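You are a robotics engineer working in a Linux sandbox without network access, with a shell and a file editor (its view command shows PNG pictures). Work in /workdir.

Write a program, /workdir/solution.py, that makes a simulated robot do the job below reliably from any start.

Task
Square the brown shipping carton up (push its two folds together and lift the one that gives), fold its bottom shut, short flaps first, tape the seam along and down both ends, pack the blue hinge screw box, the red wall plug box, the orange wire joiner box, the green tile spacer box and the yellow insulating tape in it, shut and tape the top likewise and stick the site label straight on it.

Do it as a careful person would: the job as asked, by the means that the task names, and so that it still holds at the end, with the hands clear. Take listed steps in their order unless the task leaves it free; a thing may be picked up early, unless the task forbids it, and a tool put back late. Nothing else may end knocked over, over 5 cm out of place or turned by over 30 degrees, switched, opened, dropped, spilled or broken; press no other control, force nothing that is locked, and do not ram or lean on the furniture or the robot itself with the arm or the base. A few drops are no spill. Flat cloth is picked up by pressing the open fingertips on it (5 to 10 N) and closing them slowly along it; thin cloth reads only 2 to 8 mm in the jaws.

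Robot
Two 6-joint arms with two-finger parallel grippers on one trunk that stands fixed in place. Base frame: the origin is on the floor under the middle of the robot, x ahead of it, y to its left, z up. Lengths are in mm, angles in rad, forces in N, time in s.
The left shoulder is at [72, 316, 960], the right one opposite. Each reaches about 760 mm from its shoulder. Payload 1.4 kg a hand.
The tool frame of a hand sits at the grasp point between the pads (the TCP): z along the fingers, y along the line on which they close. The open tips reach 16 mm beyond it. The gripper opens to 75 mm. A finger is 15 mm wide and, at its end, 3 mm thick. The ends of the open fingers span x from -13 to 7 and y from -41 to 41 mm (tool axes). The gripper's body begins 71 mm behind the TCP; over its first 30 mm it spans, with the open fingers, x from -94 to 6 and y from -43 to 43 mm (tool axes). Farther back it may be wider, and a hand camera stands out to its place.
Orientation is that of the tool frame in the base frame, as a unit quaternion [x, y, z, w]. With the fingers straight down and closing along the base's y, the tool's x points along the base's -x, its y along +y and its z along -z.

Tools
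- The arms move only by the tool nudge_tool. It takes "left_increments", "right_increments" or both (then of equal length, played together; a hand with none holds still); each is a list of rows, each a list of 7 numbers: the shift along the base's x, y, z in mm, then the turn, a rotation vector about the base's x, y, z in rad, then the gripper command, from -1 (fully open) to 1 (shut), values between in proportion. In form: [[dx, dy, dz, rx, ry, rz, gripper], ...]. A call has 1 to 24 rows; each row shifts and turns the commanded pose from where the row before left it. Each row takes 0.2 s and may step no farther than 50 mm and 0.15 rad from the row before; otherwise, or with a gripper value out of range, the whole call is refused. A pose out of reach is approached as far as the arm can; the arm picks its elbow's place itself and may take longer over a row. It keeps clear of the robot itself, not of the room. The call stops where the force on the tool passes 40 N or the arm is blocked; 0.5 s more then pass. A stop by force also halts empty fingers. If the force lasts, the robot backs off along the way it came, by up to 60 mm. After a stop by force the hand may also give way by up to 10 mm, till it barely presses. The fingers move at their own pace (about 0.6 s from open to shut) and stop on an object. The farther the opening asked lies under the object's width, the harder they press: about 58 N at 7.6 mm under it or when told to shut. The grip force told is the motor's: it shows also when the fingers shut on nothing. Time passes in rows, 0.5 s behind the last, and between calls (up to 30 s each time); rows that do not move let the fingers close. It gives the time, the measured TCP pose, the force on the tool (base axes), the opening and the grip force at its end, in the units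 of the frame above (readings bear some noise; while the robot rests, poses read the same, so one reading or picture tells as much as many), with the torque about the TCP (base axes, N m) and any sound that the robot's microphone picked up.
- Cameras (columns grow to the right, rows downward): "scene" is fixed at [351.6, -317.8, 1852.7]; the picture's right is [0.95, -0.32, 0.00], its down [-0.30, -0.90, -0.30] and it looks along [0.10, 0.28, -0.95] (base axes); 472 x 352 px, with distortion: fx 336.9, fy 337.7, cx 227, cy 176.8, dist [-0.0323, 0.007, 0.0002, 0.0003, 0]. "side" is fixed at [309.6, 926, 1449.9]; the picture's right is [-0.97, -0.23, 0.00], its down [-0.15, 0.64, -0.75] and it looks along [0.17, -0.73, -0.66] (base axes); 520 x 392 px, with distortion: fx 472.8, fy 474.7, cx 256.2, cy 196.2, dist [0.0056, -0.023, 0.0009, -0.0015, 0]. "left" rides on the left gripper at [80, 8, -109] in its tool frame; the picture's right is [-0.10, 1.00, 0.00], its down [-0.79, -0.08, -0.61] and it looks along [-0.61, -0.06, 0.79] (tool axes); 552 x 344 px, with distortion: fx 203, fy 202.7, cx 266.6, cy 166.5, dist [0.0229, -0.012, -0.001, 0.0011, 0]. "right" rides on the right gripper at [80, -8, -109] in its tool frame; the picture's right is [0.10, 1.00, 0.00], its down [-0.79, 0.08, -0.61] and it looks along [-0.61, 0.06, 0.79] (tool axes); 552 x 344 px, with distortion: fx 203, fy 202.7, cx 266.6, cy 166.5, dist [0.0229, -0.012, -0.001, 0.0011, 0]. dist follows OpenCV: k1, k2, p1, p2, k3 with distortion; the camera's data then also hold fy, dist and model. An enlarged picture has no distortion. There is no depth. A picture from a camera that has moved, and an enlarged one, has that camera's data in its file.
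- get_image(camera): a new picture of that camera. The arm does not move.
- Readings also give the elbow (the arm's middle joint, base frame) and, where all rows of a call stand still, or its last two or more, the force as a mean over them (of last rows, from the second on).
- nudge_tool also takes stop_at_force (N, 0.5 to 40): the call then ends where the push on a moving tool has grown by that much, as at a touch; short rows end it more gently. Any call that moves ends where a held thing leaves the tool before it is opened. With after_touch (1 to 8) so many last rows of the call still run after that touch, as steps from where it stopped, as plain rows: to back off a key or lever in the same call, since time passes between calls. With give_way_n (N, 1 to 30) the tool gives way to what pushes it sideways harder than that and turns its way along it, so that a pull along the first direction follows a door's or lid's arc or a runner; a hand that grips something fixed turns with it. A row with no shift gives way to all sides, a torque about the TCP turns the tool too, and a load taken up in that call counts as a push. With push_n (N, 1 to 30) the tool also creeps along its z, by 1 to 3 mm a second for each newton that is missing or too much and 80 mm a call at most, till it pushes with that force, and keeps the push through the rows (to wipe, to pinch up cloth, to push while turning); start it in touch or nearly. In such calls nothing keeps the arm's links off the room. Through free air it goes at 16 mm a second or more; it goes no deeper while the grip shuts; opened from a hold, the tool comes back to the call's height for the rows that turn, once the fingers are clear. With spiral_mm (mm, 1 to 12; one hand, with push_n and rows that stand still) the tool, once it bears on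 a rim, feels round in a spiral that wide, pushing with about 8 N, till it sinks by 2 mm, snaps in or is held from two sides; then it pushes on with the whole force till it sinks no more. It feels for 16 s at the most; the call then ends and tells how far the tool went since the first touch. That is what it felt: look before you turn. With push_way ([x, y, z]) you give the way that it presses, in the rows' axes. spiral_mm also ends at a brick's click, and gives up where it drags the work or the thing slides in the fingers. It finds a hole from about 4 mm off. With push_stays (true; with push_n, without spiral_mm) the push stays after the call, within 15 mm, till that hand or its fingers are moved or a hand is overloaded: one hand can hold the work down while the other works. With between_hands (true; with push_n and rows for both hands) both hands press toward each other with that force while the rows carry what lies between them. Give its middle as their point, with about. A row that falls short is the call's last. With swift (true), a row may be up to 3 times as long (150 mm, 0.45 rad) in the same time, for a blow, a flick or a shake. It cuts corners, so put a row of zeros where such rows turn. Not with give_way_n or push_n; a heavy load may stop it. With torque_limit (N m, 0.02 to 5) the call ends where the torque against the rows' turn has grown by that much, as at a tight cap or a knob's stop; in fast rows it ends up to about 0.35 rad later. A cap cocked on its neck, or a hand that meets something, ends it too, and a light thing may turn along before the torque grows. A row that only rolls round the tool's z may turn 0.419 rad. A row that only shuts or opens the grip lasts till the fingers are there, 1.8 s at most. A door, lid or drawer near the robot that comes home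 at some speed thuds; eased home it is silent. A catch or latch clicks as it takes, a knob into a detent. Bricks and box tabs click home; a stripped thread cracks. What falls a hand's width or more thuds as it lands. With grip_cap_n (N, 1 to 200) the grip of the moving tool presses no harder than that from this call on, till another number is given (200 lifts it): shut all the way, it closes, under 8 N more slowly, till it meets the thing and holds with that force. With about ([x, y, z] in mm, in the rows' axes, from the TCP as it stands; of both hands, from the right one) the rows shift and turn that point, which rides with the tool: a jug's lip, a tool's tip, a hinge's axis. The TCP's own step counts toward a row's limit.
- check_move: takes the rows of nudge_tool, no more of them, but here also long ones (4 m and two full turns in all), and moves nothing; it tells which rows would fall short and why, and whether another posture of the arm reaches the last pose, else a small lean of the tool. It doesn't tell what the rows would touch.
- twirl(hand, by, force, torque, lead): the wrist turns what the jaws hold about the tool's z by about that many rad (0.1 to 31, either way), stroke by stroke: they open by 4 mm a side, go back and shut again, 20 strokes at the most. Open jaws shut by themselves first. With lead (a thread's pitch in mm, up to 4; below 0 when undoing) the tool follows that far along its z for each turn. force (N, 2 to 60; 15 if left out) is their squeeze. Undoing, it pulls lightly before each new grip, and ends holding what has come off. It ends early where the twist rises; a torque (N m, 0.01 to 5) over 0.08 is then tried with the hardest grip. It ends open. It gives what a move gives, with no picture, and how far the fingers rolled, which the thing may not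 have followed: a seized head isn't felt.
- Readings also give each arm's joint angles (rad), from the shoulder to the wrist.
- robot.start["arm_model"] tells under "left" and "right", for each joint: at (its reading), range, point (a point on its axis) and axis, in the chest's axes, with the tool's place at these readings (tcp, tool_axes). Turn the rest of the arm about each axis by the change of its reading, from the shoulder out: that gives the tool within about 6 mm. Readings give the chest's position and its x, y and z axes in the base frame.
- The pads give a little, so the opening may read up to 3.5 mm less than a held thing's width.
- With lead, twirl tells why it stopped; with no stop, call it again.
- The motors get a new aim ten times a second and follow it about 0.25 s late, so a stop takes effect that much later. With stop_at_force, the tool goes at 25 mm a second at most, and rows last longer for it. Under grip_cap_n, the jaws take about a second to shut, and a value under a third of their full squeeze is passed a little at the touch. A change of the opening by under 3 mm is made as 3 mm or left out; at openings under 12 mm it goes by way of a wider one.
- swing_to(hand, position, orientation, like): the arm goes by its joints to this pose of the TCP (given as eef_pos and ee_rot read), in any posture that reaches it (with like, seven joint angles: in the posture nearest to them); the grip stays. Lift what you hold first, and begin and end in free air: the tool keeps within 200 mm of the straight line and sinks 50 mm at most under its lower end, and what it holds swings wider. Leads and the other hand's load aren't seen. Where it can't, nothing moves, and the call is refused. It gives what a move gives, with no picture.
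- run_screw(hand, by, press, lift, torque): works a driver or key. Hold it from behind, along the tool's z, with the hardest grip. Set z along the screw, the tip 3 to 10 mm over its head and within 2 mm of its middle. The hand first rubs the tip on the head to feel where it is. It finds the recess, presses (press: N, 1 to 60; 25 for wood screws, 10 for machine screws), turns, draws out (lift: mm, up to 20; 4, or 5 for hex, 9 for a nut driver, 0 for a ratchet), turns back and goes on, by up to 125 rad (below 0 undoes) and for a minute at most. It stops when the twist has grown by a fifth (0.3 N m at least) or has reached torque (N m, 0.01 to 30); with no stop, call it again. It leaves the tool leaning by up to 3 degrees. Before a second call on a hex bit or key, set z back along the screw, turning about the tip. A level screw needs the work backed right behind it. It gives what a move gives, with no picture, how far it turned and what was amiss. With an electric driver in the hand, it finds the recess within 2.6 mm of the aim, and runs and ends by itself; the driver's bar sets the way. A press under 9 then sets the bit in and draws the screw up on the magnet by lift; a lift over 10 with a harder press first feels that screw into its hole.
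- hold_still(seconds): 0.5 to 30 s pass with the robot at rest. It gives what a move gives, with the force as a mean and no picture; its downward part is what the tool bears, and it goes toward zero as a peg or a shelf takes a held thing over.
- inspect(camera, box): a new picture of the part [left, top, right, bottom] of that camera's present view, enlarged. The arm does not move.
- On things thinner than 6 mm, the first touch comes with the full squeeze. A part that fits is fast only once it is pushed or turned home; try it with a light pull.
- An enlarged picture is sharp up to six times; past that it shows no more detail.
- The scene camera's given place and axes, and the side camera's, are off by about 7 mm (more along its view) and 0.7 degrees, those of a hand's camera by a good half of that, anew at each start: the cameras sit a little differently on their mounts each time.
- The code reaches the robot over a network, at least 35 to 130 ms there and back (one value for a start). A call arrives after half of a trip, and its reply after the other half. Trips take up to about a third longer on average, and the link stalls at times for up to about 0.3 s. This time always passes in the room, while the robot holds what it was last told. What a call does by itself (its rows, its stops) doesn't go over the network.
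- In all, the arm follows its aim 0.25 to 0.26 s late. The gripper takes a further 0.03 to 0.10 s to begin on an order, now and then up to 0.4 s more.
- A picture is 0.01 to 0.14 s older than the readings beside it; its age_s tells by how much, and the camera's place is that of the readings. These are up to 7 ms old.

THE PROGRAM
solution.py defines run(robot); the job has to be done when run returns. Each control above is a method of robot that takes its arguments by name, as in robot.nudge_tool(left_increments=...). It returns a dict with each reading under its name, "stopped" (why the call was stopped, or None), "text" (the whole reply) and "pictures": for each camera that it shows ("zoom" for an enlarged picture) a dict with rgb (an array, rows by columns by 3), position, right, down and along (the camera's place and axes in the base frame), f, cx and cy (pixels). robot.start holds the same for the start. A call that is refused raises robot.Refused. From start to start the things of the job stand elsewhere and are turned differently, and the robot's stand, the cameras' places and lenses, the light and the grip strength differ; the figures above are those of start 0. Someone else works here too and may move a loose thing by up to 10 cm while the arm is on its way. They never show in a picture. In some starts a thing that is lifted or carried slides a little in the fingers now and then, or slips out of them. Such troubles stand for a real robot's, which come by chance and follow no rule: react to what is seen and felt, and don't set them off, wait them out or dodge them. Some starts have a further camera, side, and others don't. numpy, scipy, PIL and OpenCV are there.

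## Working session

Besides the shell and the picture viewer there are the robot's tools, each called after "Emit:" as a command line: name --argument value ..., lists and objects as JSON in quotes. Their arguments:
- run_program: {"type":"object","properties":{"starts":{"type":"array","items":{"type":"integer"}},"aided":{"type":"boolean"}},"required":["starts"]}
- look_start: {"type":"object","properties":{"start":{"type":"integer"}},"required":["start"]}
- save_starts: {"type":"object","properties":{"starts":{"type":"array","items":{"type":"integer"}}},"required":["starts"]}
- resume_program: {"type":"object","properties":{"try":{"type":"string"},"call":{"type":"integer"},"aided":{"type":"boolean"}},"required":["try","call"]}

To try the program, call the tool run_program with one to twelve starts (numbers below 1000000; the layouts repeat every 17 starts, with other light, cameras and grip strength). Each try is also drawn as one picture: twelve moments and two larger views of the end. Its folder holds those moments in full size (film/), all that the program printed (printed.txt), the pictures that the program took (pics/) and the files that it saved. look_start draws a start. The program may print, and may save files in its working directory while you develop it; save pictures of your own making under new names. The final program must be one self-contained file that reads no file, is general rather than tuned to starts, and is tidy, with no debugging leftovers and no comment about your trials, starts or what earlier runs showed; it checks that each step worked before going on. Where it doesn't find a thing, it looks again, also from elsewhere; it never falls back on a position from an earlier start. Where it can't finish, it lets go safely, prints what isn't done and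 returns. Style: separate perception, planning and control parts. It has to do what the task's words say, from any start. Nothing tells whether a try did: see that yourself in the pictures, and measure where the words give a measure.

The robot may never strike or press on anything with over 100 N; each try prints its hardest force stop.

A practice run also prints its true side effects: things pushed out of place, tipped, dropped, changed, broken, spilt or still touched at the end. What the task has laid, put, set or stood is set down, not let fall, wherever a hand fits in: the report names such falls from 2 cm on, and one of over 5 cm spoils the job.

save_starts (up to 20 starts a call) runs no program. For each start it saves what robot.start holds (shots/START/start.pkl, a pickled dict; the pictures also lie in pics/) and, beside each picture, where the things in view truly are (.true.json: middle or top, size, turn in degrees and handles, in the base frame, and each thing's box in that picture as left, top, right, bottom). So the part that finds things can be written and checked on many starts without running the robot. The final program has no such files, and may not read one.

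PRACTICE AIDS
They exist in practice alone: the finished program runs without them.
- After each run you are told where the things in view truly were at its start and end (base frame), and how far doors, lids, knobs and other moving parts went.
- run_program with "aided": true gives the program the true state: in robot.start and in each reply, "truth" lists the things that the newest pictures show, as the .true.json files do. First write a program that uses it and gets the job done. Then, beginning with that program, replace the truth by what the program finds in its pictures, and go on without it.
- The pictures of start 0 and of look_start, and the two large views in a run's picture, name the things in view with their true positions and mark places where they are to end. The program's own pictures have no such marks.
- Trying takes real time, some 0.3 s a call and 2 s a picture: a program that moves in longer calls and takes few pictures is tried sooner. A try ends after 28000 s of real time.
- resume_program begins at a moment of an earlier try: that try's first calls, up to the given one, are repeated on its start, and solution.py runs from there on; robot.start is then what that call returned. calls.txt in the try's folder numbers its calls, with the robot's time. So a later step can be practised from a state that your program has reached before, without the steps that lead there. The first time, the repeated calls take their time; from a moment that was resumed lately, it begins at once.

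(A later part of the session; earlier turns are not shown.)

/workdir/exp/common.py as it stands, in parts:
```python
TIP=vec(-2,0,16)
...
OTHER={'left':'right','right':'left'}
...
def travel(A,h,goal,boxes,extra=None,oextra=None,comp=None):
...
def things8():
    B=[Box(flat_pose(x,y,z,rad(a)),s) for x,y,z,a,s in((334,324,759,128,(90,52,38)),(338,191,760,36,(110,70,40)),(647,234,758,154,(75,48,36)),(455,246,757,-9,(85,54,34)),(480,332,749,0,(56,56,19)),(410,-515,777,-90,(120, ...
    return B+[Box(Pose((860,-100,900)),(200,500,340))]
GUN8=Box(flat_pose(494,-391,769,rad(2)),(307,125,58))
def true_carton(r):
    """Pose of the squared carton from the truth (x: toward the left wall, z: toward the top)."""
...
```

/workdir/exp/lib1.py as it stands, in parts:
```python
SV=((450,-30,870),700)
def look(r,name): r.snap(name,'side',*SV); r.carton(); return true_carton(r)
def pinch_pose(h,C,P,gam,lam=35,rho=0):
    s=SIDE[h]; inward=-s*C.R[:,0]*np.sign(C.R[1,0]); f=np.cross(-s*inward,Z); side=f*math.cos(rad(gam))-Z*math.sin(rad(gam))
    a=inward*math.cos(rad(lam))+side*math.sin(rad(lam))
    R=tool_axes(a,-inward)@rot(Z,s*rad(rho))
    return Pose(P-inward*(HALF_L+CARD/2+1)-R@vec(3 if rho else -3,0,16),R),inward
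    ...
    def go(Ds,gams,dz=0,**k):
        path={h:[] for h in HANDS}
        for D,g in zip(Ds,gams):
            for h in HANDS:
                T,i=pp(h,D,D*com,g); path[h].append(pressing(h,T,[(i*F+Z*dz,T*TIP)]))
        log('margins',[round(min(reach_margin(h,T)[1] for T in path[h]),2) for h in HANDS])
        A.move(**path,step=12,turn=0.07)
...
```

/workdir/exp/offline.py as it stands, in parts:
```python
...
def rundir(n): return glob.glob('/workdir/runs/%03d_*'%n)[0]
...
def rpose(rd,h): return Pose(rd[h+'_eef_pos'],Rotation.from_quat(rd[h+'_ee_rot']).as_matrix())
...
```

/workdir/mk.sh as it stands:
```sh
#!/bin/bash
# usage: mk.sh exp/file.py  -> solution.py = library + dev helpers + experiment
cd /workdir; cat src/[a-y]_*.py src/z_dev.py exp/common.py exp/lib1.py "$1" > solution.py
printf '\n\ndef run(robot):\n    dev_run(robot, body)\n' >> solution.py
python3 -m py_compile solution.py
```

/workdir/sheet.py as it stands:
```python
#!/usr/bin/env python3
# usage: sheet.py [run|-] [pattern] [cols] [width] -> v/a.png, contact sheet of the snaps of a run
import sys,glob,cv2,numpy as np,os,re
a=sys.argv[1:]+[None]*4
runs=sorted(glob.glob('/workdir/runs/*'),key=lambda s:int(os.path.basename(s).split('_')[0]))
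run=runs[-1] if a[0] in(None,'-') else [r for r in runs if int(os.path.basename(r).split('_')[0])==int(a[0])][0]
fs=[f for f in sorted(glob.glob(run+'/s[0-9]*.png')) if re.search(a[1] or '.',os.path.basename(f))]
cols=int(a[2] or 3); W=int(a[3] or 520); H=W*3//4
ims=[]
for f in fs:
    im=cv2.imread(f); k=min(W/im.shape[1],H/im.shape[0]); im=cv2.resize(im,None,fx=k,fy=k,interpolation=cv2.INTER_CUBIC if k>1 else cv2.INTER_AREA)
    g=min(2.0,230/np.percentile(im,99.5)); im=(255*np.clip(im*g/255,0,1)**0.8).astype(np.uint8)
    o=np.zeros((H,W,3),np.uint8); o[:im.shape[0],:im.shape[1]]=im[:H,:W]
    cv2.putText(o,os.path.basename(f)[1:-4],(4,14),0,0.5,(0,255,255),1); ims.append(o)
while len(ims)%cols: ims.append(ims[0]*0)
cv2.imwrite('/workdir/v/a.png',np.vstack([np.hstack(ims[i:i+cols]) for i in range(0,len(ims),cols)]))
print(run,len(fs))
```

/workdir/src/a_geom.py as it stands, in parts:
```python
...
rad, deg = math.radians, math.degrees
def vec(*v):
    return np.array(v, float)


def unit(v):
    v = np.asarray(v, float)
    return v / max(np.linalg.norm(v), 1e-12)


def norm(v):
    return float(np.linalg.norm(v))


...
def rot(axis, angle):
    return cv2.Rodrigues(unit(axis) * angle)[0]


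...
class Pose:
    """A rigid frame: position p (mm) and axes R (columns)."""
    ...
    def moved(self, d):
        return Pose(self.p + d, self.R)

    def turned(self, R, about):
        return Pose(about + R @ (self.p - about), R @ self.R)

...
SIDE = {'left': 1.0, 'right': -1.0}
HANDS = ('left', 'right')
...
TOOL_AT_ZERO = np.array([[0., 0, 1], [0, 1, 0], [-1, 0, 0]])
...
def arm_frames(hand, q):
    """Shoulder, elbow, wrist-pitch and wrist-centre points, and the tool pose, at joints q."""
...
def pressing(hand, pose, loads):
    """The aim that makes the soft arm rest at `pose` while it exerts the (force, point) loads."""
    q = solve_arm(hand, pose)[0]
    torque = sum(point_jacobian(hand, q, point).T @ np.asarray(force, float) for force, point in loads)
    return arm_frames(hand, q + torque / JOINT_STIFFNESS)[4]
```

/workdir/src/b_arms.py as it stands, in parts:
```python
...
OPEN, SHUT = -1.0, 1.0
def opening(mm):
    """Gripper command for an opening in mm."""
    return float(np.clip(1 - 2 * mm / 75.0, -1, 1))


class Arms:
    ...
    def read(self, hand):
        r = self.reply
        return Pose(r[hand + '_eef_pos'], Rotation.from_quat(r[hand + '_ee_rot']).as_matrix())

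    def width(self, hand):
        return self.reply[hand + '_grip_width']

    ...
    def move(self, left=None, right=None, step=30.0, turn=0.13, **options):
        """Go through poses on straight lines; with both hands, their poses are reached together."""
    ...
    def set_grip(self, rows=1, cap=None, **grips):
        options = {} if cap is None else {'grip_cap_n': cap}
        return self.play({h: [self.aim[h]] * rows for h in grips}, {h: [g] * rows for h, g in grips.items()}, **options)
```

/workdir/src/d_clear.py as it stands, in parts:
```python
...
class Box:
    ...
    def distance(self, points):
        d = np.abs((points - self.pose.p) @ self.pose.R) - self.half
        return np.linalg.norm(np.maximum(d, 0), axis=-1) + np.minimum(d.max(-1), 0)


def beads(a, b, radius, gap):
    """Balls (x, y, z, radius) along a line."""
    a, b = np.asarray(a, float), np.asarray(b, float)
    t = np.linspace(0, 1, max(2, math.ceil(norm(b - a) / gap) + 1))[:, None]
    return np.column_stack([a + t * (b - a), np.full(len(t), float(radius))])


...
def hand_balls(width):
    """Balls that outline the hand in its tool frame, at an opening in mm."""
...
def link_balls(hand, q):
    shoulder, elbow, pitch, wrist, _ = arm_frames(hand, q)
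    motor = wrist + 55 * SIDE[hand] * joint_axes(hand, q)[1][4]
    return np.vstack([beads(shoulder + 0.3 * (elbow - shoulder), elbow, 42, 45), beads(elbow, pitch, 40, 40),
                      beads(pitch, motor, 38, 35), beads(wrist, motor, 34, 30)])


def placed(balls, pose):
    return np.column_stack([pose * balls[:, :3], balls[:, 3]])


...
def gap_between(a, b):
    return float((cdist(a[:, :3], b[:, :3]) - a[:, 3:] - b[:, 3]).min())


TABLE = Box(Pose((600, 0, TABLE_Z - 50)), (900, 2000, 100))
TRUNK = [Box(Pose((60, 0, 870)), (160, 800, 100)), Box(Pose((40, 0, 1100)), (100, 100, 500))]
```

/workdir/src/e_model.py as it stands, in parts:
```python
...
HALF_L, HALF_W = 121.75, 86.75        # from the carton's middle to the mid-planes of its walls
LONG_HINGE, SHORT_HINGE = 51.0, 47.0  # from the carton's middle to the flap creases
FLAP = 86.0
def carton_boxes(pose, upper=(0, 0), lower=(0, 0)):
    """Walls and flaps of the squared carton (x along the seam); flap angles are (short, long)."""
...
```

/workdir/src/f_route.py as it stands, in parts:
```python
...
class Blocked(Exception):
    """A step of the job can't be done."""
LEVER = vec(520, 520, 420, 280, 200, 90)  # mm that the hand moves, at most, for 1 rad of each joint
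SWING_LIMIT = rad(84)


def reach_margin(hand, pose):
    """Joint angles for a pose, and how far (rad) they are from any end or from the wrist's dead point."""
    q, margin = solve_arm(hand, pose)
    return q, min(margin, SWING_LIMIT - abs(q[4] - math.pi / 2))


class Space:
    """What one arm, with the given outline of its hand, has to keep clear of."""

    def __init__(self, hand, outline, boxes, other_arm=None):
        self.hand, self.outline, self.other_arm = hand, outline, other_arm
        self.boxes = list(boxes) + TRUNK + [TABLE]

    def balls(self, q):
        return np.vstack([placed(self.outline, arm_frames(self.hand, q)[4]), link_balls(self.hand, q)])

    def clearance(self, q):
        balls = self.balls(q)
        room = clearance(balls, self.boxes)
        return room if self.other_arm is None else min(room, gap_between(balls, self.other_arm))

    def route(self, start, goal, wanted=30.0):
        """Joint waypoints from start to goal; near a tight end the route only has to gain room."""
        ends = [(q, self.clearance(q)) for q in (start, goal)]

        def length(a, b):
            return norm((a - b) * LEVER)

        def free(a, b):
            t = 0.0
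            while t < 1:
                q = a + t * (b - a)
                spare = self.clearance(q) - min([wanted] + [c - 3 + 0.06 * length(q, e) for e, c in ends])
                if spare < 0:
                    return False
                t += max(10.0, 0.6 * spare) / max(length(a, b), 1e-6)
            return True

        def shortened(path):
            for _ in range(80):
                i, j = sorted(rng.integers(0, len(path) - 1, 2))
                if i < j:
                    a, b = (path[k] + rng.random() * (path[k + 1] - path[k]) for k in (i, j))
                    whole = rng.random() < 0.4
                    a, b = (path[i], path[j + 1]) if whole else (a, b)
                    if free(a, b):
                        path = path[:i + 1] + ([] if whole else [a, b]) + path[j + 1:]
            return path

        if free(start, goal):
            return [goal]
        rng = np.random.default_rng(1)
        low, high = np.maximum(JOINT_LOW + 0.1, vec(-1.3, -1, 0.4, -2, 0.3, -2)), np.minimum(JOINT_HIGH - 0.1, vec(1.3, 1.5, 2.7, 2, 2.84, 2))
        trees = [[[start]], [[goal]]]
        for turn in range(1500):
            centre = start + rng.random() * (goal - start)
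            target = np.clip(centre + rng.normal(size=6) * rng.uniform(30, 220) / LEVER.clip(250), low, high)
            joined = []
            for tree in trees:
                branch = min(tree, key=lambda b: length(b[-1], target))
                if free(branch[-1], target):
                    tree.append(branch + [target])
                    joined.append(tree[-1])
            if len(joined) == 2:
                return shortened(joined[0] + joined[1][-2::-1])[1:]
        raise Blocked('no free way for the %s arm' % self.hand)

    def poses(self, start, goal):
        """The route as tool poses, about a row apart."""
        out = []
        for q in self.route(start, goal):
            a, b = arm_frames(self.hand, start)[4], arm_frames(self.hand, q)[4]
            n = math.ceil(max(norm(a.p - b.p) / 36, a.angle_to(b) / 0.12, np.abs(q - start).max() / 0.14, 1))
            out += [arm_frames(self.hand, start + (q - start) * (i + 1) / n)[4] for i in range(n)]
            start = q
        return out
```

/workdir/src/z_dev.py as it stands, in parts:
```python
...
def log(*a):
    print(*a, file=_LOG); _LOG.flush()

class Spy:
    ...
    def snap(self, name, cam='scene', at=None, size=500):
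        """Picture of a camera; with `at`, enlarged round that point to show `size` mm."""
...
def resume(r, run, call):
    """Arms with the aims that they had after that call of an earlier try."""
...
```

View /workdir/v/a.png

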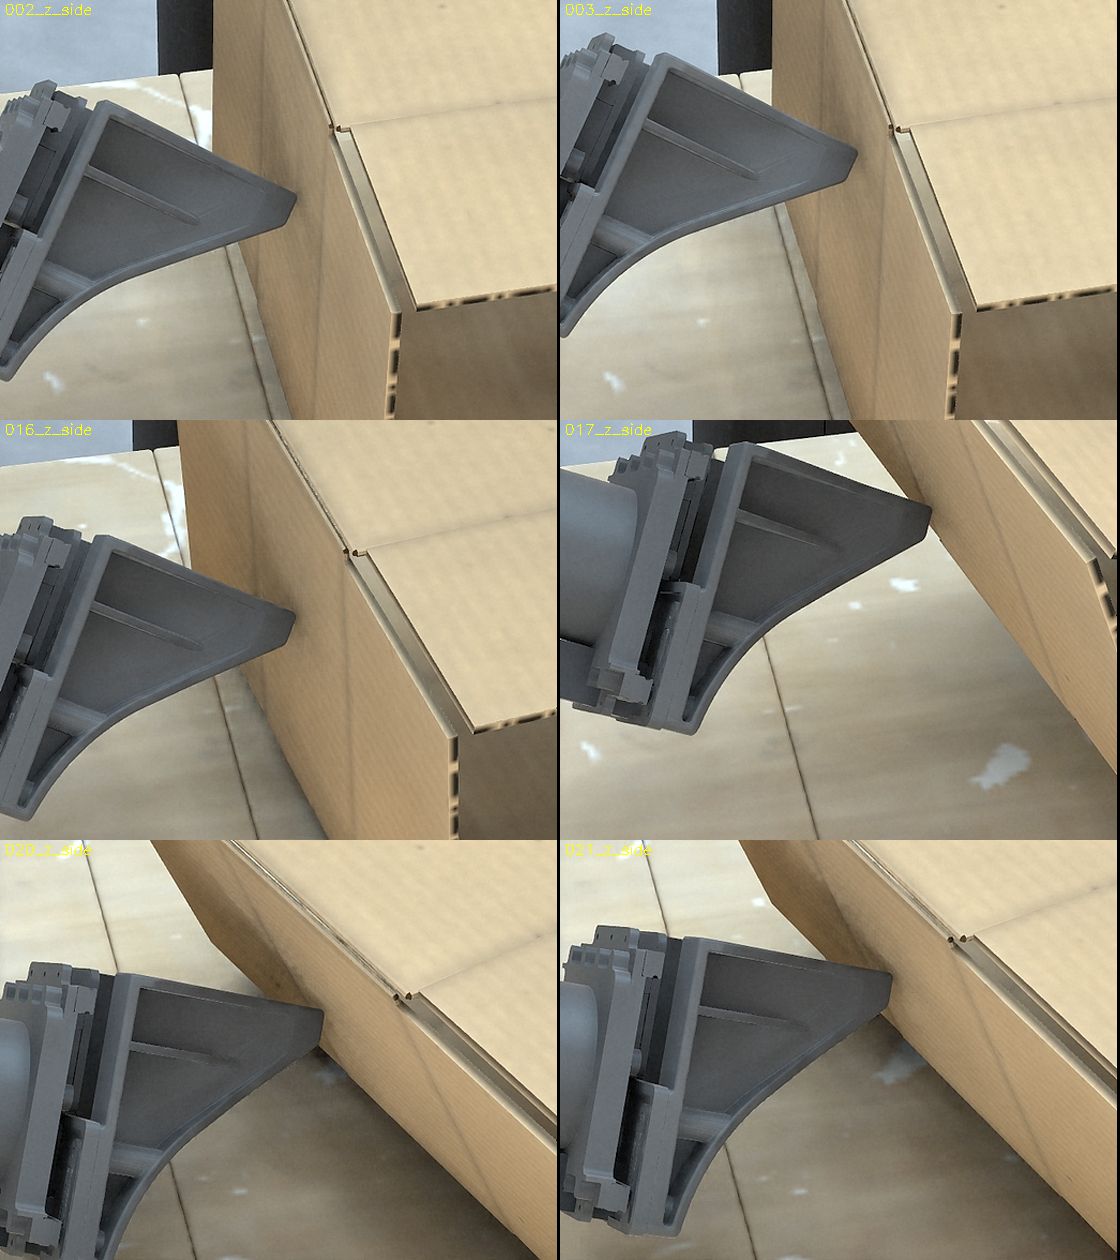

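```bash
cd /workdir; cat > exp/h3.py <<'E'
def body(r):
    A=resume(r,24,61)
    C=look(r,'a')
    for tag,lam,g,F,w,oy,d,st in (('fwd',33,50,7,44,10,X*20,8),('back',33,50,7,44,10,-X*20,8),('slow',33,50,7,44,10,Z*22,1),('low',33,50,7,44,-15,Z*22,8),('high',33,50,7,44,45,Z*22,8),('wide',33,50,7,70,10,Z*22,8),('wideF',33,50,10,70,10,Z*22,8),('shut',33,50,5,0,0,Z*22,8)):
        if abs(A.width('left')-w)>3: A.set_grip(left=opening(w),right=opening(w))
        T={h:pinch_pose(h,C,C*vec(0,oy,0),g,lam,180) for h in HANDS}
        A.move(**{h:t.moved(-i*15) for h,(t,i) in T.items()})
        A.move(**{h:pressing(h,t,[(i*F,t*TIP)]) for h,(t,i) in T.items()},step=8)
        C=look(r,'b')
        A.move(**{h:pressing(h,t.moved(d),[(i*F+unit(d)*.6,t*TIP+d)]) for h,(t,i) in T.items()},step=st)
        r.snap('t','side',*SV); K=true_carton(r); log('RESULT',tag,'moved',K.p-C.p)
        A.move(**{h:pressing(h,t,[(i*F,t*TIP)]) for h,(t,i) in T.items()},step=8)
        A.move(**{h:t.moved(-i*15) for h,(t,i) in T.items()},step=10)
        C=look(r,'b')
E
./mk.sh exp/h3.py && echo ok
```

```text
ok
```

Emit:
resume_program --try "024_start8" --call 61 --aided true

```text
start 8: the program ran to its end; ended at 169 s after 69 calls; force stops 0; side effects: none; picture: runs/027_start8/film.png
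truly, at the start (base frame, mm): brown shipping carton middle [470.0, 0.0, 742.0], turned -90.0 degrees; blue hinge screw box middle [334.0, 324.0, 759.0], turned 128.0 degrees; brown shipping carton inside top [425.0, 0.0, 828.0], turned -90.0 degrees; red wall plug box middle [338.0, 191.0, 760.0], turned 36.0 degrees; orange wire joiner box middle [647.0, 234.0, 758.0], turned 154.0 degrees; green tile spacer box middle [455.0, 246.0, 757.0], turned -9.0 degrees; yellow insulating tape middle [480.0, 332.0, 749.0], turned 23.0 degrees; site label middle [390.0, -515.0, 815.0], turned -90.0 degrees; brown shipping carton back bottom flap middle [376.0, -170.0, 752.0], turned to 0.0 degrees (shut 90.0, open 0.0); brown shipping carton front bottom flap middle [376.0, 0.0, 742.0], turned to 0.0 degrees (shut 90.0, open 0.0); brown shipping carton back wall middle [470.0, -170.0, 752.0], turned to 178.0 degrees (shut 90.0, open 0.0); brown shipping carton left bottom flap middle [380.0, 35.0, 749.0], turned to 0.0 degrees (shut 90.0, open 0.0); brown shipping carton left wall middle [470.0, 35.0, 749.0], turned to 2.0 degrees (shut 90.0, open 0.0); brown shipping carton back top flap middle [564.0, -170.0, 752.0], turned to 0.0 degrees (shut 90.0, open 0.0); brown shipping carton right top flap middle [560.0, -205.0, 745.0], turned to -0.0 degrees (shut 90.0, open 0.0); brown shipping carton left top flap middle [560.0, 35.0, 749.0], turned to 0.0 degrees (shut 90.0, open 0.0)
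truly, at the end (base frame, mm): brown shipping carton middle [487.0, 42.0, 742.0], turned -74.0 degrees; blue hinge screw box middle [334.0, 324.0, 759.0], turned 128.0 degrees; red wall plug box middle [337.0, 193.0, 760.0], turned 35.0 degrees; orange wire joiner box middle [647.0, 234.0, 758.0], turned 154.0 degrees; green tile spacer box middle [470.0, 241.0, 757.0], turned -10.0 degrees; yellow insulating tape middle [480.0, 332.0, 749.0], turned 23.0 degrees; site label middle [390.0, -515.0, 815.0], turned -90.0 degrees; brown shipping carton left wall middle [460.0, 140.0, 827.0], turned to 76.1 degrees (shut 90.0, open 0.0); brown shipping carton right wall middle [526.0, -95.0, 826.0], turned to 76.1 degrees (shut 90.0, open 0.0); brown shipping carton left bottom flap middle [374.0, 115.0, 826.0], turned to 1.3 degrees (shut 90.0, open 0.0); brown shipping carton right bottom flap middle [439.0, -119.0, 826.0], turned to 0.0 degrees (shut 90.0, open 0.0); brown shipping carton left top flap middle [547.0, 164.0, 827.0], turned to 0.0 degrees (shut 90.0, open 0.0); brown shipping carton right top flap middle [612.0, -70.0, 826.0], turned to 0.0 degrees (shut 90.0, open 0.0); brown shipping carton back wall middle [498.0, 3.0, 910.0], turned to 103.9 degrees (shut 90.0, open 0.0); brown shipping carton back bottom flap middle [408.0, -22.0, 911.0], turned to -0.1 degrees (shut 90.0, open 0.0); brown shipping carton front bottom flap middle [397.0, 17.0, 742.0], turned to 0.0 degrees (shut 90.0, open 0.0)
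truly, parts that move: brown shipping carton back bottom flap turns from 90 (shut) to 0 (open) degrees: 0 at the start, -0.1 to 0 on the way, -0.1 at the end; brown shipping carton front bottom flap turns from 90 (shut) to 0 (open) degrees: 0 at the start, 0 to 0 on the way, 0 at the end; brown shipping carton back wall turns from 90 (shut) to 0 (open) degrees: 178 at the start, 89.3 to 178 on the way, 103.9 at the end; brown shipping carton left bottom flap turns from 90 (shut) to 0 (open) degrees: 0 at the start, 0 to 1.3 on the way, 1.3 at the end; brown shipping carton left wall turns from 90 (shut) to 0 (open) degrees: 2 at the start, 2 to 90.7 on the way, 76.1 at the end; brown shipping carton back top flap turns from 90 (shut) to 0 (open) degrees: 0 at the start, 0 to 0 on the way, 0 at the end; brown shipping carton right top flap turns from 90 (shut) to 0 (open) degrees: -0 at the start, -0 to -0 on the way, 0 at the end; brown shipping carton left top flap turns from 90 (shut) to 0 (open) degrees: 0 at the start, 0 to 0 on the way, 0 at the end
```

```bash
cd /workdir; ./lg | grep -B2 RESULT | cut -c1-200
```

```text
 #67 t104 nudge L [489.7 146.9 847.4] F[0.1 4.2 0.8] w44.3 R [493.4 -127.9 848.1] F[-3.1 -4.4 0.8] w44.2
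TRUE carton [477. 10.2 828.8] x [-2.4 100. -0.3] z [100. 2.4 -0. ] n 10 res 0.9
RESULT fwd moved [-0. -0. 0.]
--
 #75 t112 nudge L [444.4 146.2 842.4] F[-0.7 6.4 -1.9] w44.3 R [454.8 -128.4 843.1] F[1.5 -7.6 -0.7] w44.2
TRUE carton [477.3 10.5 828.8] x [-4.2 99.9 -0.1] z [99.9 4.2 0.1] n 10 res 0.7
RESULT back moved [0.2 0.3 0.1]
--
 #84 t124 nudge L [465.9 147. 867.8] F[-0.1 6.2 -0.2] w44.3 R [476.9 -127.5 866.2] F[0.2 -5.2 -1.4] w44.2
TRUE carton [477.8 10.8 828.6] x [-5.6 99.8 0.2] z [99.8 5.6 0.1] n 10 res 0.7
RESULT slow moved [0.1 -0.1 -0.2]
--
 #92 t132 nudge L [464.3 148.1 845.9] F[0.1 6.9 -0.8] w44.3 R [479.8 -126.1 841.9] F[0.7 -6.6 -1.3] w44.2
TRUE carton [479.1 12.4 828.6] x [-10.5 99.4 1.1] z [99.5 10.5 0.1] n 10 res 2.6
RESULT low moved [0.2 0.2 -0. ]
--
 #100 t140 nudge L [456.1 145.2 906.7] F[-1.1 6.6 -1.4] w44.4 R [490.5 -125.9 899.1] F[3.8 -6.4 -1.5] w44.2
TRUE carton [485.1 15.3 828.6] x [-17.2 98.5 1.4] z [98.5 17.2 -0. ] n 10 res 3.5
RESULT high moved [2.3 1.8 0. ]
--
 #109 t148 nudge L [456.5 148.4 872.7] F[-0.4 6.2 -0.7] w70.3 R [505. -121.1 865.4] F[1.9 -5.2 -1.6] w70.2
TRUE carton [489.5 16.9 828.6] x [-22.3 97.5 1.4] z [97.5 22.3 -0.1] n 10 res 3.9
RESULT wide moved [0.7 0.5 0. ]
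--
 #117 t156 nudge L [452.6 148.7 873.9] F[0.3 8.6 -1.6] w70.3 R [513.5 -116. 865.9] F[3.6 -8.1 -1.7] w70.2
TRUE carton [492.5 19.9 828.6] x [-25.9 96.6 1.3] z [96.6 25.9 -0. ] n 10 res 3.1
RESULT wideF moved [0.4 0.5 -0. ]
--
 #126 t166 nudge L [452.5 150.4 865.9] F[0.1 3. 0.2] w0.0 R [521.1 -112.5 849.4] F[0.2 -2.3 0.2] w0.0
TRUE carton [492.6 23. 827.3] x [-27. 96.2 4.2] z [96.3 27. -0.1] n 10 res 12.5
RESULT shut moved [-0.5 1.1 -0.9]
```

```bash
cd /workdir
cat >> exp/lib1.py <<'E'
def pitched(p,yaw=0): return rot(Z,yaw)@rot(Y,rad(p))@TOOL_AT_ZERO
def room(h,T,boxes,w):
    q,m=reach_margin(h,T)
    if m<0: return m,-99
    B=np.vstack([placed(hand_balls(w),T),link_balls(h,q)])
    return m,clearance(B,boxes+TRUNK+[TABLE])
def flap_turn(r,A,C,closed,dest,cap=3):
    up=-np.sign(C.R[0,2]); yaw=math.atan2(C.R[1,0],C.R[0,0])-math.pi/2
    spot={h:vec(SIDE[h]*HALF_L,0,up*(SHORT_HINGE+FLAP-22)) for h in HANDS}
    others=things8()+[GUN8]
    for p0 in range(5,60,3):
        G={h:Pose(C*spot[h],pitched(p0,yaw)) for h in HANDS}
        s=[room(h,T.moved(-T.R[:,2]*d),others,40) for h,T in G.items() for d in(0,52)]
        if min(a for a,b in s)>0.1 and min(b for a,b in s)>10: break
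    log('p0',p0,s)
    A.set_grip(left=opening(40),right=opening(40))
    boxes=others+carton_boxes(C,lower=(rad(90),rad(90)) if closed else (0,0))
    for h in HANDS: travel(A,h,G[h].moved(-G[h].R[:,2]*52),boxes)
    A.move(**G,step=15); look(r,'pre')
    A.set_grip(rows=6,cap=20,left=SHUT,right=SHUT); look(r,'grip')
    corners=np.array([[0,y,z] for y in(-88.5,88.5) for z in(-53 if closed else -137,137)])
    def at(th,lift,t):
        R=rot(Z,-yaw*t)@rot(C.R[:,0],rad(th))@C.R
        low=(Pose((0,0,0),R)*corners)[:,2].min(); xy=C.p[:2]+(np.array(dest)-C.p[:2])*t
        return Pose((xy[0],xy[1],740-low+lift),R)
    def hands(D,p,t,F=0.6):
        return {h:pressing(h,Pose(D*spot[h],pitched(p,yaw*(1-t))),[(Z*F,D*vec(SIDE[h]*HALF_L,0,0))]) for h in HANDS}
    def ok(H): return min(reach_margin(h,T)[1] for h,T in H.items())>0.06
    rigid=max(a for a in range(20,91,2) if ok(hands(at(a,15,1),p0+a,1)) and ok(hands(at(90,5,1),p0+a,1)))
    log('rigid',rigid)
    path=[hands(at(rigid*t,20,t),p0+rigid*t,t) for t in np.linspace(0,1,9)]
    A.move(**{h:[H[h] for H in path] for h in HANDS},step=14,turn=0.08); look(r,'rigid')
    A.move(**hands(at(90,30,1),p0+rigid-6,1),step=14); look(r,'over')
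    A.set_grip(rows=6,cap=cap,left=SHUT,right=SHUT); look(r,'loose')
    A.move(**hands(at(90,0,1),p0+rigid,1,0),step=5); look(r,'down')
    A.set_grip(rows=3,left=opening(30),right=opening(30))
    A.move(**{h:A.aim[h].moved(vec(-20,0,50)).turned(rot(Y,rad(-15)),A.aim[h].p) for h in HANDS})
    return look(r,'free')
E
cat > exp/h1.py <<'E'
def body(r):
    A=resume(r,14,55)
    C=look(r,'a')
    C=flap_turn(r,A,C,0,(450,-10))
E
./mk.sh exp/h1.py && echo ok
```

```text
ok
```

Emit:
resume_program --try "014_start8" --call 55 --aided true

```text
start 8: the program ran to its end; ended at 81 s after 3 calls; force stops 0; side effects: none; picture: runs/028_start8/film.png
truly, at the start (base frame, mm): brown shipping carton middle [470.0, 0.0, 742.0], turned -90.0 degrees; blue hinge screw box middle [334.0, 324.0, 759.0], turned 128.0 degrees; brown shipping carton inside top [425.0, 0.0, 828.0], turned -90.0 degrees; red wall plug box middle [338.0, 191.0, 760.0], turned 36.0 degrees; orange wire joiner box middle [647.0, 234.0, 758.0], turned 154.0 degrees; green tile spacer box middle [455.0, 246.0, 757.0], turned -9.0 degrees; yellow insulating tape middle [480.0, 332.0, 749.0], turned 23.0 degrees; site label middle [390.0, -515.0, 815.0], turned -90.0 degrees; brown shipping carton back bottom flap middle [376.0, -170.0, 752.0], turned to 0.0 degrees (shut 90.0, open 0.0); brown shipping carton front bottom flap middle [376.0, 0.0, 742.0], turned to 0.0 degrees (shut 90.0, open 0.0); brown shipping carton back wall middle [470.0, -170.0, 752.0], turned to 178.0 degrees (shut 90.0, open 0.0); brown shipping carton left bottom flap middle [380.0, 35.0, 749.0], turned to 0.0 degrees (shut 90.0, open 0.0); brown shipping carton left wall middle [470.0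, 35.0, 749.0], turned to 2.0 degrees (shut 90.0, open 0.0); brown shipping carton back top flap middle [564.0, -170.0, 752.0], turned to 0.0 degrees (shut 90.0, open 0.0); brown shipping carton right top flap middle [560.0, -205.0, 745.0], turned to -0.0 degrees (shut 90.0, open 0.0); brown shipping carton left top flap middle [560.0, 35.0, 749.0], turned to 0.0 degrees (shut 90.0, open 0.0)
truly, at the end (base frame, mm): brown shipping carton middle [477.0, 8.0, 742.0], turned -89.0 degrees; blue hinge screw box middle [334.0, 324.0, 759.0], turned 128.0 degrees; brown shipping carton inside top [432.0, 8.0, 829.0], turned -89.0 degrees; red wall plug box middle [337.0, 193.0, 760.0], turned 35.0 degrees; orange wire joiner box middle [647.0, 234.0, 758.0], turned 154.0 degrees; green tile spacer box middle [455.0, 246.0, 757.0], turned -9.0 degrees; yellow insulating tape middle [480.0, 332.0, 749.0], turned 23.0 degrees; site label middle [390.0, -515.0, 815.0], turned -90.0 degrees; brown shipping carton front bottom flap middle [383.0, 7.0, 742.0], turned to -0.0 degrees (shut 90.0, open 0.0); brown shipping carton right wall middle [479.0, -113.0, 829.0], turned to 90.6 degrees (shut 90.0, open 0.0); brown shipping carton right bottom flap middle [389.0, -114.0, 829.0], turned to 0.0 degrees (shut 90.0, open 0.0); red tape gun middle [494.0, -391.0, 769.0], turned 2.0 degrees; brown shipping carton back bottom flap middle [383.0, 9.0, 915.0], turned to -0.1 degrees (shut 90.0, open 0.0); brown shipping carton left bottom flap middle [385.0, 129.0, 829.0], turned to 1.3 degrees (shut 90.0, open 0.0); brown shipping carton right top flap middle [569.0, -111.0, 829.0], turned to 0.0 degrees (shut 90.0, open 0.0); brown shipping carton back wall middle [477.0, 10.0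, 915.0], turned to 89.4 degrees (shut 90.0, open 0.0)
truly, parts that move: brown shipping carton back bottom flap turns from 90 (shut) to 0 (open) degrees: 0 at the start, -0.1 to 0 on the way, -0.1 at the end; brown shipping carton front bottom flap turns from 90 (shut) to 0 (open) degrees: 0 at the start, 0 to 0 on the way, -0 at the end; brown shipping carton back wall turns from 90 (shut) to 0 (open) degrees: 178 at the start, 89.4 to 178 on the way, 89.4 at the end; brown shipping carton left bottom flap turns from 90 (shut) to 0 (open) degrees: 0 at the start, 0 to 1.3 on the way, 1.3 at the end; brown shipping carton left wall turns from 90 (shut) to 0 (open) degrees: 2 at the start, 2 to 2 on the way, 2 at the end; brown shipping carton back top flap turns from 90 (shut) to 0 (open) degrees: 0 at the start, 0 to 0 on the way, 0 at the end; brown shipping carton right top flap turns from 90 (shut) to 0 (open) degrees: -0 at the start, -0 to -0 on the way, 0 at the end; brown shipping carton left top flap turns from 90 (shut) to 0 (open) degrees: 0 at the start, 0 to 0 on the way, 0 at the end
<run_path>.Blocked: no free way for the left arm
```

```bash
cd /workdir; ./lg | cut -c1-220; ./sheet.py - . 4 400
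```

```text
CARTON carton [477.0, 8.0, 742.0] yaw -89.0 tilt 0 bbf=-0.1 bw=89.4 fbf=-0 lbf=1.3 rbf=0 rtf=0 rw=90.6
TRUE carton [476.9 9.1 828.6] x [-1.4 100. -0.4] z [100. 1.4 -0.1] n 8 res 0.8
p0 38 [(0.4740702686872327, 39.03308975207076), (0.430966439091943, 11.25603477532519), (0.5176765647428998, 55.693918236711454), (0.46970413319815263, 14.721509181755266)]
 #58 t81 nudge L [288.1 -18.8 780.1] F[0.1 -1. -0.6] w40.0 R [437.1 -255.5 832.3] F[1.1 0.2 0.1] w40.0
 travel left clear 3 -> 11 margin 0.43
Traceback (most recent call last):
 File "solution.py", line 529, in dev_run
 body(spy)
 ~~~~^^^^^
 File "solution.py", line 698, in body
 C=flap_turn(r,A,C,0,(450,-10))
 File "solution.py", line 674, in flap_turn
 for h in HANDS: travel(A,h,G[h].moved(-G[h].R[:,2]*52),boxes)
 ~~~~~~^^^^^^^^^^^^^^^^^^^^^^^^^^^^^^^^^^^^^^^
 File "solution.py", line 602, in travel
 P=S.poses(q0,q1)
 File "solution.py", line 460, in poses
 for q in self.route(start, goal):
 ~~~~~~~~~~^^^^^^^^^^^^^
 File "solution.py", line 455, in route
 raise Blocked('no free way for the %s arm' % self.hand)
<run_path>.Blocked: no free way for the left arm

/workdir/runs/028_start8 1
```

```bash
cd /workdir; python3 - <<'E'
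s=open('src/f_route.py').read()
a=s.index('class Space:')
s=s[:a]+'''class Space:
    """What one arm, with the given outline of its hand, has to keep clear of."""

    def __init__(self, hand, outline, boxes, other_arm=None):
        self.hand, self.outline, self.other_arm = hand, outline, other_arm
        self.boxes = Boxes(list(boxes) + TRUNK + [TABLE])

    def balls(self, q):
        return np.vstack([placed(self.outline, arm_frames(self.hand, q)[4]), link_balls(self.hand, q)])

    def clearance(self, q):
        balls = self.balls(q)
        room = self.boxes.clearance(balls)
        return room if self.other_arm is None else min(room, gap_between(balls, self.other_arm))

    def fits(self, pose, margin, room):
        q, spare = reach_margin(self.hand, pose)
        return spare >= margin and self.clearance(q) >= room

    def route(self, start, goal, wanted=25.0):
        """Joint waypoints from start to goal; near a tight end the route only has to gain room."""
        ends = [(q, self.clearance(q)) for q in (start, goal)]
        rng = np.random.default_rng(1)

        def length(a, b):
            return norm((a - b) * LEVER)

        def reach(a, b):
            """The share of the straight way from a to b that is free."""
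            t, last, whole = 0.0, 0.0, max(length(a, b), 1e-6)
            while last < 1:
                q = a + t * (b - a)
                spare = self.clearance(q) - min([wanted] + [c - 2 + 0.05 * length(q, e) for e, c in ends])
                if spare < 0:
                    break
                t, last = min(1.0, t + max(8.0, 0.6 * spare) / whole), t
            return last

        def grow(tree, target):
            """Extend the tree's nearest branch toward the target; True when it gets there."""
            branch = tree[int(np.argmin(np.linalg.norm((np.array([b[-1] for b in tree]) - target) * LEVER, axis=1)))]
            share = reach(branch[-1], target)
            if share > 0:
                tree.append(branch + [branch[-1] + (share if share == 1 else 0.8 * share) * (target - branch[-1])])
            return share == 1

        def shortened(path):
            for _ in range(120):
                i, j = sorted(rng.integers(0, len(path) - 1, 2))
                whole = rng.random() < 0.5
                a, b = (path[i], path[j + 1]) if whole else (path[k] + rng.random() * (path[k + 1] - path[k]) for k in (i, j))
                if i < j and reach(a, b) == 1:
                    path = path[:i + 1] + ([] if whole else [a, b]) + path[j + 1:]
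            return path

        if reach(start, goal) == 1:
            return [goal]
        trees = [[[start]], [[goal]]]
        for turn in range(3000):
            own, other = trees[turn % 2], trees[1 - turn % 2]
            centre = own[rng.integers(len(own))][-1] if rng.random() < 0.6 else start + rng.random() * (goal - start)
            target = centre + rng.normal(size=6) * rng.uniform(20, 130) / LEVER.clip(250)
            grow(own, np.clip(target, ROUTE_LOW, ROUTE_HIGH))
            if grow(other, own[-1][-1]):
                return shortened(trees[0][-1] + trees[1][-1][-2::-1])[1:]
        raise Blocked('no free way for the %s arm' % self.hand)

'''+s[s.index('    def poses(self'):]
s=s.replace("SWING_LIMIT = rad(84)\n","SWING_LIMIT = rad(84)\nROUTE_LOW, ROUTE_HIGH = vec(-1.4, -1, 0.45, -1.44, 0.3, -1.96), vec(1.4, 1.5, 2.7, 1.44, 2.84, 1.96)\n")
open('src/f_route.py','w').write(s)
s=open('src/d_clear.py').read()
s=s.replace('''def beads(''','''class Boxes:
    """Many boxes, measured against in one go."""

    def __init__(self, boxes):
        self.R = np.array([b.pose.R for b in boxes])
        self.p = np.array([b.pose.p for b in boxes])[:, None]
        self.half = np.array([b.half for b in boxes])[:, None]

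    def clearance(self, balls):
        d = np.abs((balls[:, :3] - self.p) @ self.R) - self.half
        return float((np.sqrt((np.maximum(d, 0) ** 2).sum(-1)) + np.minimum(d.max(-1), 0) - balls[:, 3]).min())


def beads(''')
open('src/d_clear.py','w').write(s)
E
cat > exp/t_route.py <<'E'
exec(open('exp/offline.py').read()); exec(open('exp/common.py').read()); exec(open('exp/lib1.py').read())
import time
H=pickle.load(open(rundir(28)+'/hist.pkl','rb')); rd=H[-1][3]
C=Pose((476.9,9.1,828.6),np.column_stack([Y,Z,X]))
J=lambda h:np.delete(np.array(rd[h+'_joint angles']),2)
boxes=things8()+[GUN8]+carton_boxes(C)
for h in HANDS:
    o=OTHER[h]; ob=np.vstack([placed(hand_balls(40),rpose(rd,o)),link_balls(o,J(o))])
    S=Space(h,hand_balls(40),boxes,ob)
    G=Pose(C*vec(SIDE[h]*HALF_L,0,-111),pitched(38)); G=G.moved(-G.R[:,2]*52)
    t=time.time(); P=S.poses(J(h),reach_margin(h,G)[0]); print(h,len(P),time.time()-t,[p.p for p in P[::4]])
for xc in (440,470,500,530):
  for dz in (0,25):
    print(xc,dz,[(p,round(room('left',Pose((xc-111,112,828+dz),pitched(p)),[],40)[1])) for p in range(5,45,5)])
for x in (400,430,460):
    print('end',x,[max(p for p in range(0,140,1) if reach_margin('left',Pose((x,112,z),pitched(p)))[1]>0.04) for z in(905,920,990,1005,1030)])
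E
python3 exp/t_route.py
```

```text
Traceback (most recent call last):
  File "/workdir/exp/t_route.py", line 11, in <module>
    t=time.time(); P=S.poses(J(h),reach_margin(h,G)[0]); print(h,len(P),time.time()-t,[p.p for p in P[::4]])
                     ~~~~~~~^^^^^^^^^^^^^^^^^^^^^^^^^^^
  File "/workdir/src/f_route.py", line 91, in poses
    for q in self.route(start, goal):
             ~~~~~~~~~~^^^^^^^^^^^^^
  File "/workdir/src/f_route.py", line 86, in route
    raise Blocked('no free way for the %s arm' % self.hand)
Blocked: no free way for the left arm
```

```bash
cd /workdir; python3 - <<'E'
s=open('exp/t_route.py').read()
s=s.replace("    t=time.time(); P=","""    q=J(h); B=S.balls(q); print(q*57.3,[(i,round(float((b.distance(B[:,:3])-B[:,3]).min()))) for i,b in enumerate(boxes+TRUNK+[TABLE])], rpose(rd,h).p, rpose(rd,h).R*100, reach_margin(h,G)[0]*57.3)
    if h=='left': continue
    t=time.time(); P=""")
open('exp/t_route.py','w').write(s)
E
python3 exp/t_route.py
```

```text
[ 72.3  41.1 109.7  14.9 130.2 -23.3] [(0, 244), (1, 136), (2, 377), (3, 255), (4, 339), (5, 345), (6, 445), (7, 240), (8, 184), (9, 253), (10, 127), (11, 141), (12, 225), (13, 65), (14, 154), (15, 247), (16, 81), (17, 118), (18, 217), (19, 47), (20, 3), (21, 8), (22, 14)] [288.1 -18.8 780.1] [[ -0.1  74.1  67.2]
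 [100.   -1.4   1.7]
 [  2.2  67.2 -74.1]] [ 46.4  -4.8 150.9  -7.5 124.8  32.9]
[-1.9 35.2 94.5 45.3 69.9 -0.3] [(0, 512), (1, 382), (2, 480), (3, 447), (4, 537), (5, 147), (6, 202), (7, 54), (8, 358), (9, 366), (10, 358), (11, 114), (12, 123), (13, 115), (14, 120), (15, 128), (16, 124), (17, 142), (18, 167), (19, 146), (20, 63), (21, 213), (22, 70)] [ 437.1 -255.5  832.3] [[-99.6  -0.2   9.3]
 [  3.   93.9  34.2]
 [ -8.8  34.3 -93.5]] [ 49.3  -1.6 147.5  -5.8 126.7  35.6]
right 8 0.0442659854888916 [array([ 427.8, -230.3,  829.8]), array([ 377.6, -148.3,  838. ])]
440 0 [(5, -99), (10, -99), (15, -13), (20, 8), (25, 24), (30, 18), (35, 17), (40, 17)]
440 25 [(5, -99), (10, -11), (15, 10), (20, 23), (25, 19), (30, 18), (35, 17), (40, 17)]
470 0 [(5, -99), (10, -99), (15, -4), (20, 16), (25, 37), (30, 48), (35, 47), (40, 47)]
470 25 [(5, -99), (10, -7), (15, 15), (20, 37), (25, 49), (30, 48), (35, 47), (40, 47)]
500 0 [(5, -99), (10, 3), (15, 15), (20, 28), (25, 41), (30, 54), (35, 67), (40, 74)]
500 25 [(5, -99), (10, 10), (15, 29), (20, 49), (25, 66), (30, 76), (35, 76), (40, 76)]
530 0 [(5, -99), (10, 3), (15, 15), (20, 28), (25, 41), (30, 54), (35, 67), (40, 73)]
530 25 [(5, -99), (10, 28), (15, 40), (20, 53), (25, 66), (30, 75), (35, 75), (40, 75)]
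end 400 [101, 98, 86, 83, 78]
end 430 [96, 94, 83, 80, 75]
end 460 [91, 89, 79, 76, 72]
```

```bash
cd /workdir; cat exp/e4.py exp/e5.py exp/h2.py exp/g2.py exp/g3.py; ls runs
```

```text
def body(r):
    A=Arms(r)
    A.set_grip(right=SHUT,left=SHUT)
    aL=(1,0,-1.1); cL=Y; aR=(0.1,0.2,-1)
    A.move(right=[tip_pose((470,-220,850),aR),tip_pose((470,-220,765),aR)],left=[tip_pose((328,-25,850),aL,cL),tip_pose((326,-25,765),aL,cL)])
    touch_z(A,'right',(470,-220,753),aR,F=6)
    t=touch_z(A,'left',(326,-25,740),aL,cL); log('table',t)
    r.snap('a','left')
    z=t[2]+5.5
    g=tip_pose((324,-25,z),aL,cL); A.go('left',g); settle(A,'left',g)
    r.snap('b','left')
    A.go('left',A.aim['left'].moved(vec(24,0,0)),step=4)
    r.snap('c','left'); r.carton()
    t=A.read('left')*TIP; log(t)
    A.go('left',tp('left',(t[0],t[1],742),aL,(1,0,-8),cL),step=5)
    r.snap('d','left'); r.carton()
    A.move(right=[tip_pose((470,-220,790),aR),tip_pose((440,-300,790),aR),tip_pose((440,-300,750),aR)])
    A.go('right',tp('right',(440,-298,740),aR,(0,0,-1)),step=5)
    A.go('right',tp('right',(440,-290,741),aR,(0,3,0)),step=5)
    r.carton()
    for a in (8,15,25,40,55,70,90,105,120):
        f=a/90
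        A.move(right=tp('right',(440,-120-155*np.cos(rad(a))-6*np.sin(rad(a)),738+155*np.sin(rad(a))),(0.1,0.2+0.5*f,-1),(0,2,1)),step=12)
        r.carton(a)
        if a in (25,90,120): r.snap('e','side',(470,-80,780),700)
    for a in (105,90,75,60):
        f=a/90
        A.move(right=tp('right',(440,-120-155*np.cos(rad(a))-6*np.sin(rad(a)),738+155*np.sin(rad(a))),(0.1,0.2+0.5*f,-1),(0,0,0)),step=12)
        r.carton(a)
    A.rest(5); r.carton()
    r.snap('f','side',(470,-80,780),700)
def body(r):
    A=resume(r,7,34)
    def arc(a,F=(0,0,0),R=155):
        f=min(a,100)/90
        A.move(right=tp('right',(440,-114-R*np.cos(rad(a))-6*np.sin(rad(a)),738+R*np.sin(rad(a))),(0.1,0.2+0.5*f,-1),F),step=15)
        r.carton(a)
    for a in (45,30,15): arc(a)
    r.snap('a','side',(470,-80,780),700)
    for a in (30,50,70,90,110,130,140): arc(a,(0,1,0))
    r.snap('b','side',(470,-80,780),700)
    A.rest(5); r.carton()
    for a in (125,110,90,70,50,30): arc(a)
    r.snap('c','side',(470,-80,780),700)
def body(r):
    A=resume(r,16,84)
    r.snap('a','side',(450,-30,870),500); C=true_carton(r)
    L=A.read('left'); h='right'
    A.go('left',L); A.go(h,A.read(h).moved(-Y*25),step=8)
    for lam,rho,gam,dz in((15,0,40,20),(35,0,70,0),(30,180,50,10)):
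        T,i=pinch_pose(h,C,C.p+Z*dz,gam,lam,rho)
        travel(A,h,T.moved(-i*25),things8()+[GUN8]+carton_boxes(C))
        TT={'left':L,'right':T.moved(i*3)}
        def go(F,dz):
            A.move(**{h:pressing(h,TT[h].moved(Z*dz),[(-SIDE[h]*Y*F,TT[h]*TIP+Z*dz)]) for h in HANDS},step=5)
        go(8,0); go(8,25); r.snap('l%d_%d'%(lam,rho),'side',(450,-30,870),500); true_carton(r); r.carton()
        go(8,0); go(0,0); A.go(h,T.moved(-i*25),step=8)
def body(r):
    A=resume(r,10,22)
    R=fwd(90,2); p=vec(376,-413,766)
    A.go('right',Pose(p,R),step=10)
    A.set_grip(right=SHUT,cap=9,rows=3)
    log(A.reply['right_grip_force'])
    for z,pi in ((800,90),(860,85),(930,75),(990,65),(1060,55),(1060,35),(1060,15)):
        A.go('right',Pose((376+(z-766)*0.1,-400,z),fwd(pi,2)),step=12,turn=0.06)
        r.snap('p%d_%d'%(z,pi),'side',(450,-400,900),700); gun_in_hand(r,A,(z,pi)); log(A.reply['right_grip_force'])
    A.set_grip(right=SHUT,cap=200,rows=3)
    r.snap('end','right'); gun_in_hand(r,A)
def body(r):
    A=resume(r,11,40)
    H=held(-61,(21.6,0.5,21.6)); m=-Y
    def g(p,tau,F=(0,0,0),tag=None,step=15):
        A.go('right',gun_aim(H,p,m,tau,F),step=step,turn=0.06)
        log('   roller',A.read('right')*H*ROLLER,'torque',np.array(A.reply['right_torque'])*1000)
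        if tag: r.snap(tag,'side',p,350); gun_in_hand(r,A,tag)
    A.set_grip(left=SHUT)
    aL=(0.5,-0.5,-1)
    A.move(left=[tip_pose((400,100,850),aL),tip_pose((400,100,765),aL)])
    A.go('left',tp('left',(400,100,753),aL,(0,0,-8)),step=5)
    g((470,-380,830),0,step=25); g((470,-20,800),0,step=25); g((470,-20,775),0,tag='above')
    g((470,-20,765),0,(0,0,-2),tag='p2',step=4)
    g((470,-60,765),0,(0,0,-2),tag='m2',step=8)
    g((470,-60,765),0,(0,0,-8),step=4)
    g((470,-120,765),0,(0,-2,-8),tag='m8',step=8)
    g((470,-170,765),20,(0,-2,-8),tag='m8t',step=8)
    g((470,-200,800),20,(0,-2,0),tag='up',step=8)
    g((470,-230,765),10,(0,-2,-6),tag='down',step=8)
    for t in (-20,-35,-50): g((470,-230,765),t,(0,-1,-6),tag='t%d'%t,step=12)
    g((470,-240,810),-30,tag='off',step=8)
002_start8
003_start8
004_start8
005_start8
006_start8
007_start8
008_start8
009_start8
010_start8
011_start8
012_start8
013_start8
014_start8
015_start8
016_start8
017_start8
018_start8
019_start8
020_start8
021_start8
022_start8
023_start8
024_start8
025_start8
026_start8
027_start8
028_start8
```

```bash
cd /workdir; python3 - <<'E'
s=open('exp/lib1.py').read()
a=s.index("    for p0 in range(5,60,3):"); b=s.index("    A.set_grip(rows=6,cap=20")
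s=s[:a]+'''    def least(d):
        for p in range(5,70,2):
            G={h:Pose(C*spot[h],pitched(p,yaw)) for h in HANDS}
            G={h:T.moved(-T.R[:,2]*d) for h,T in G.items()}
            s=[room(h,T,others,40) for h,T in G.items()]
            if min(a for a,b in s)>0.1 and min(b for a,b in s)>12: return p,G
    p0,G=least(0); pin,G0=least(62)
    log('p0',p0,pin)
    A.set_grip(left=opening(40),right=opening(40))
    boxes=others+carton_boxes(C,lower=(rad(90),rad(90)) if closed else (0,0))
    for h in HANDS: travel(A,h,G0[h],boxes)
    A.move(**{h:[Pose(G[h].p,G0[h].R),G[h]] for h in HANDS},step=15); look(r,'pre')
'''+s[b:]
open('exp/lib1.py','w').write(s)
E
sed -i 's/resume(r,14,55)/resume(r,24,61)/' exp/h1.py; ./mk.sh exp/h1.py && echo ok
```

```text
ok
```

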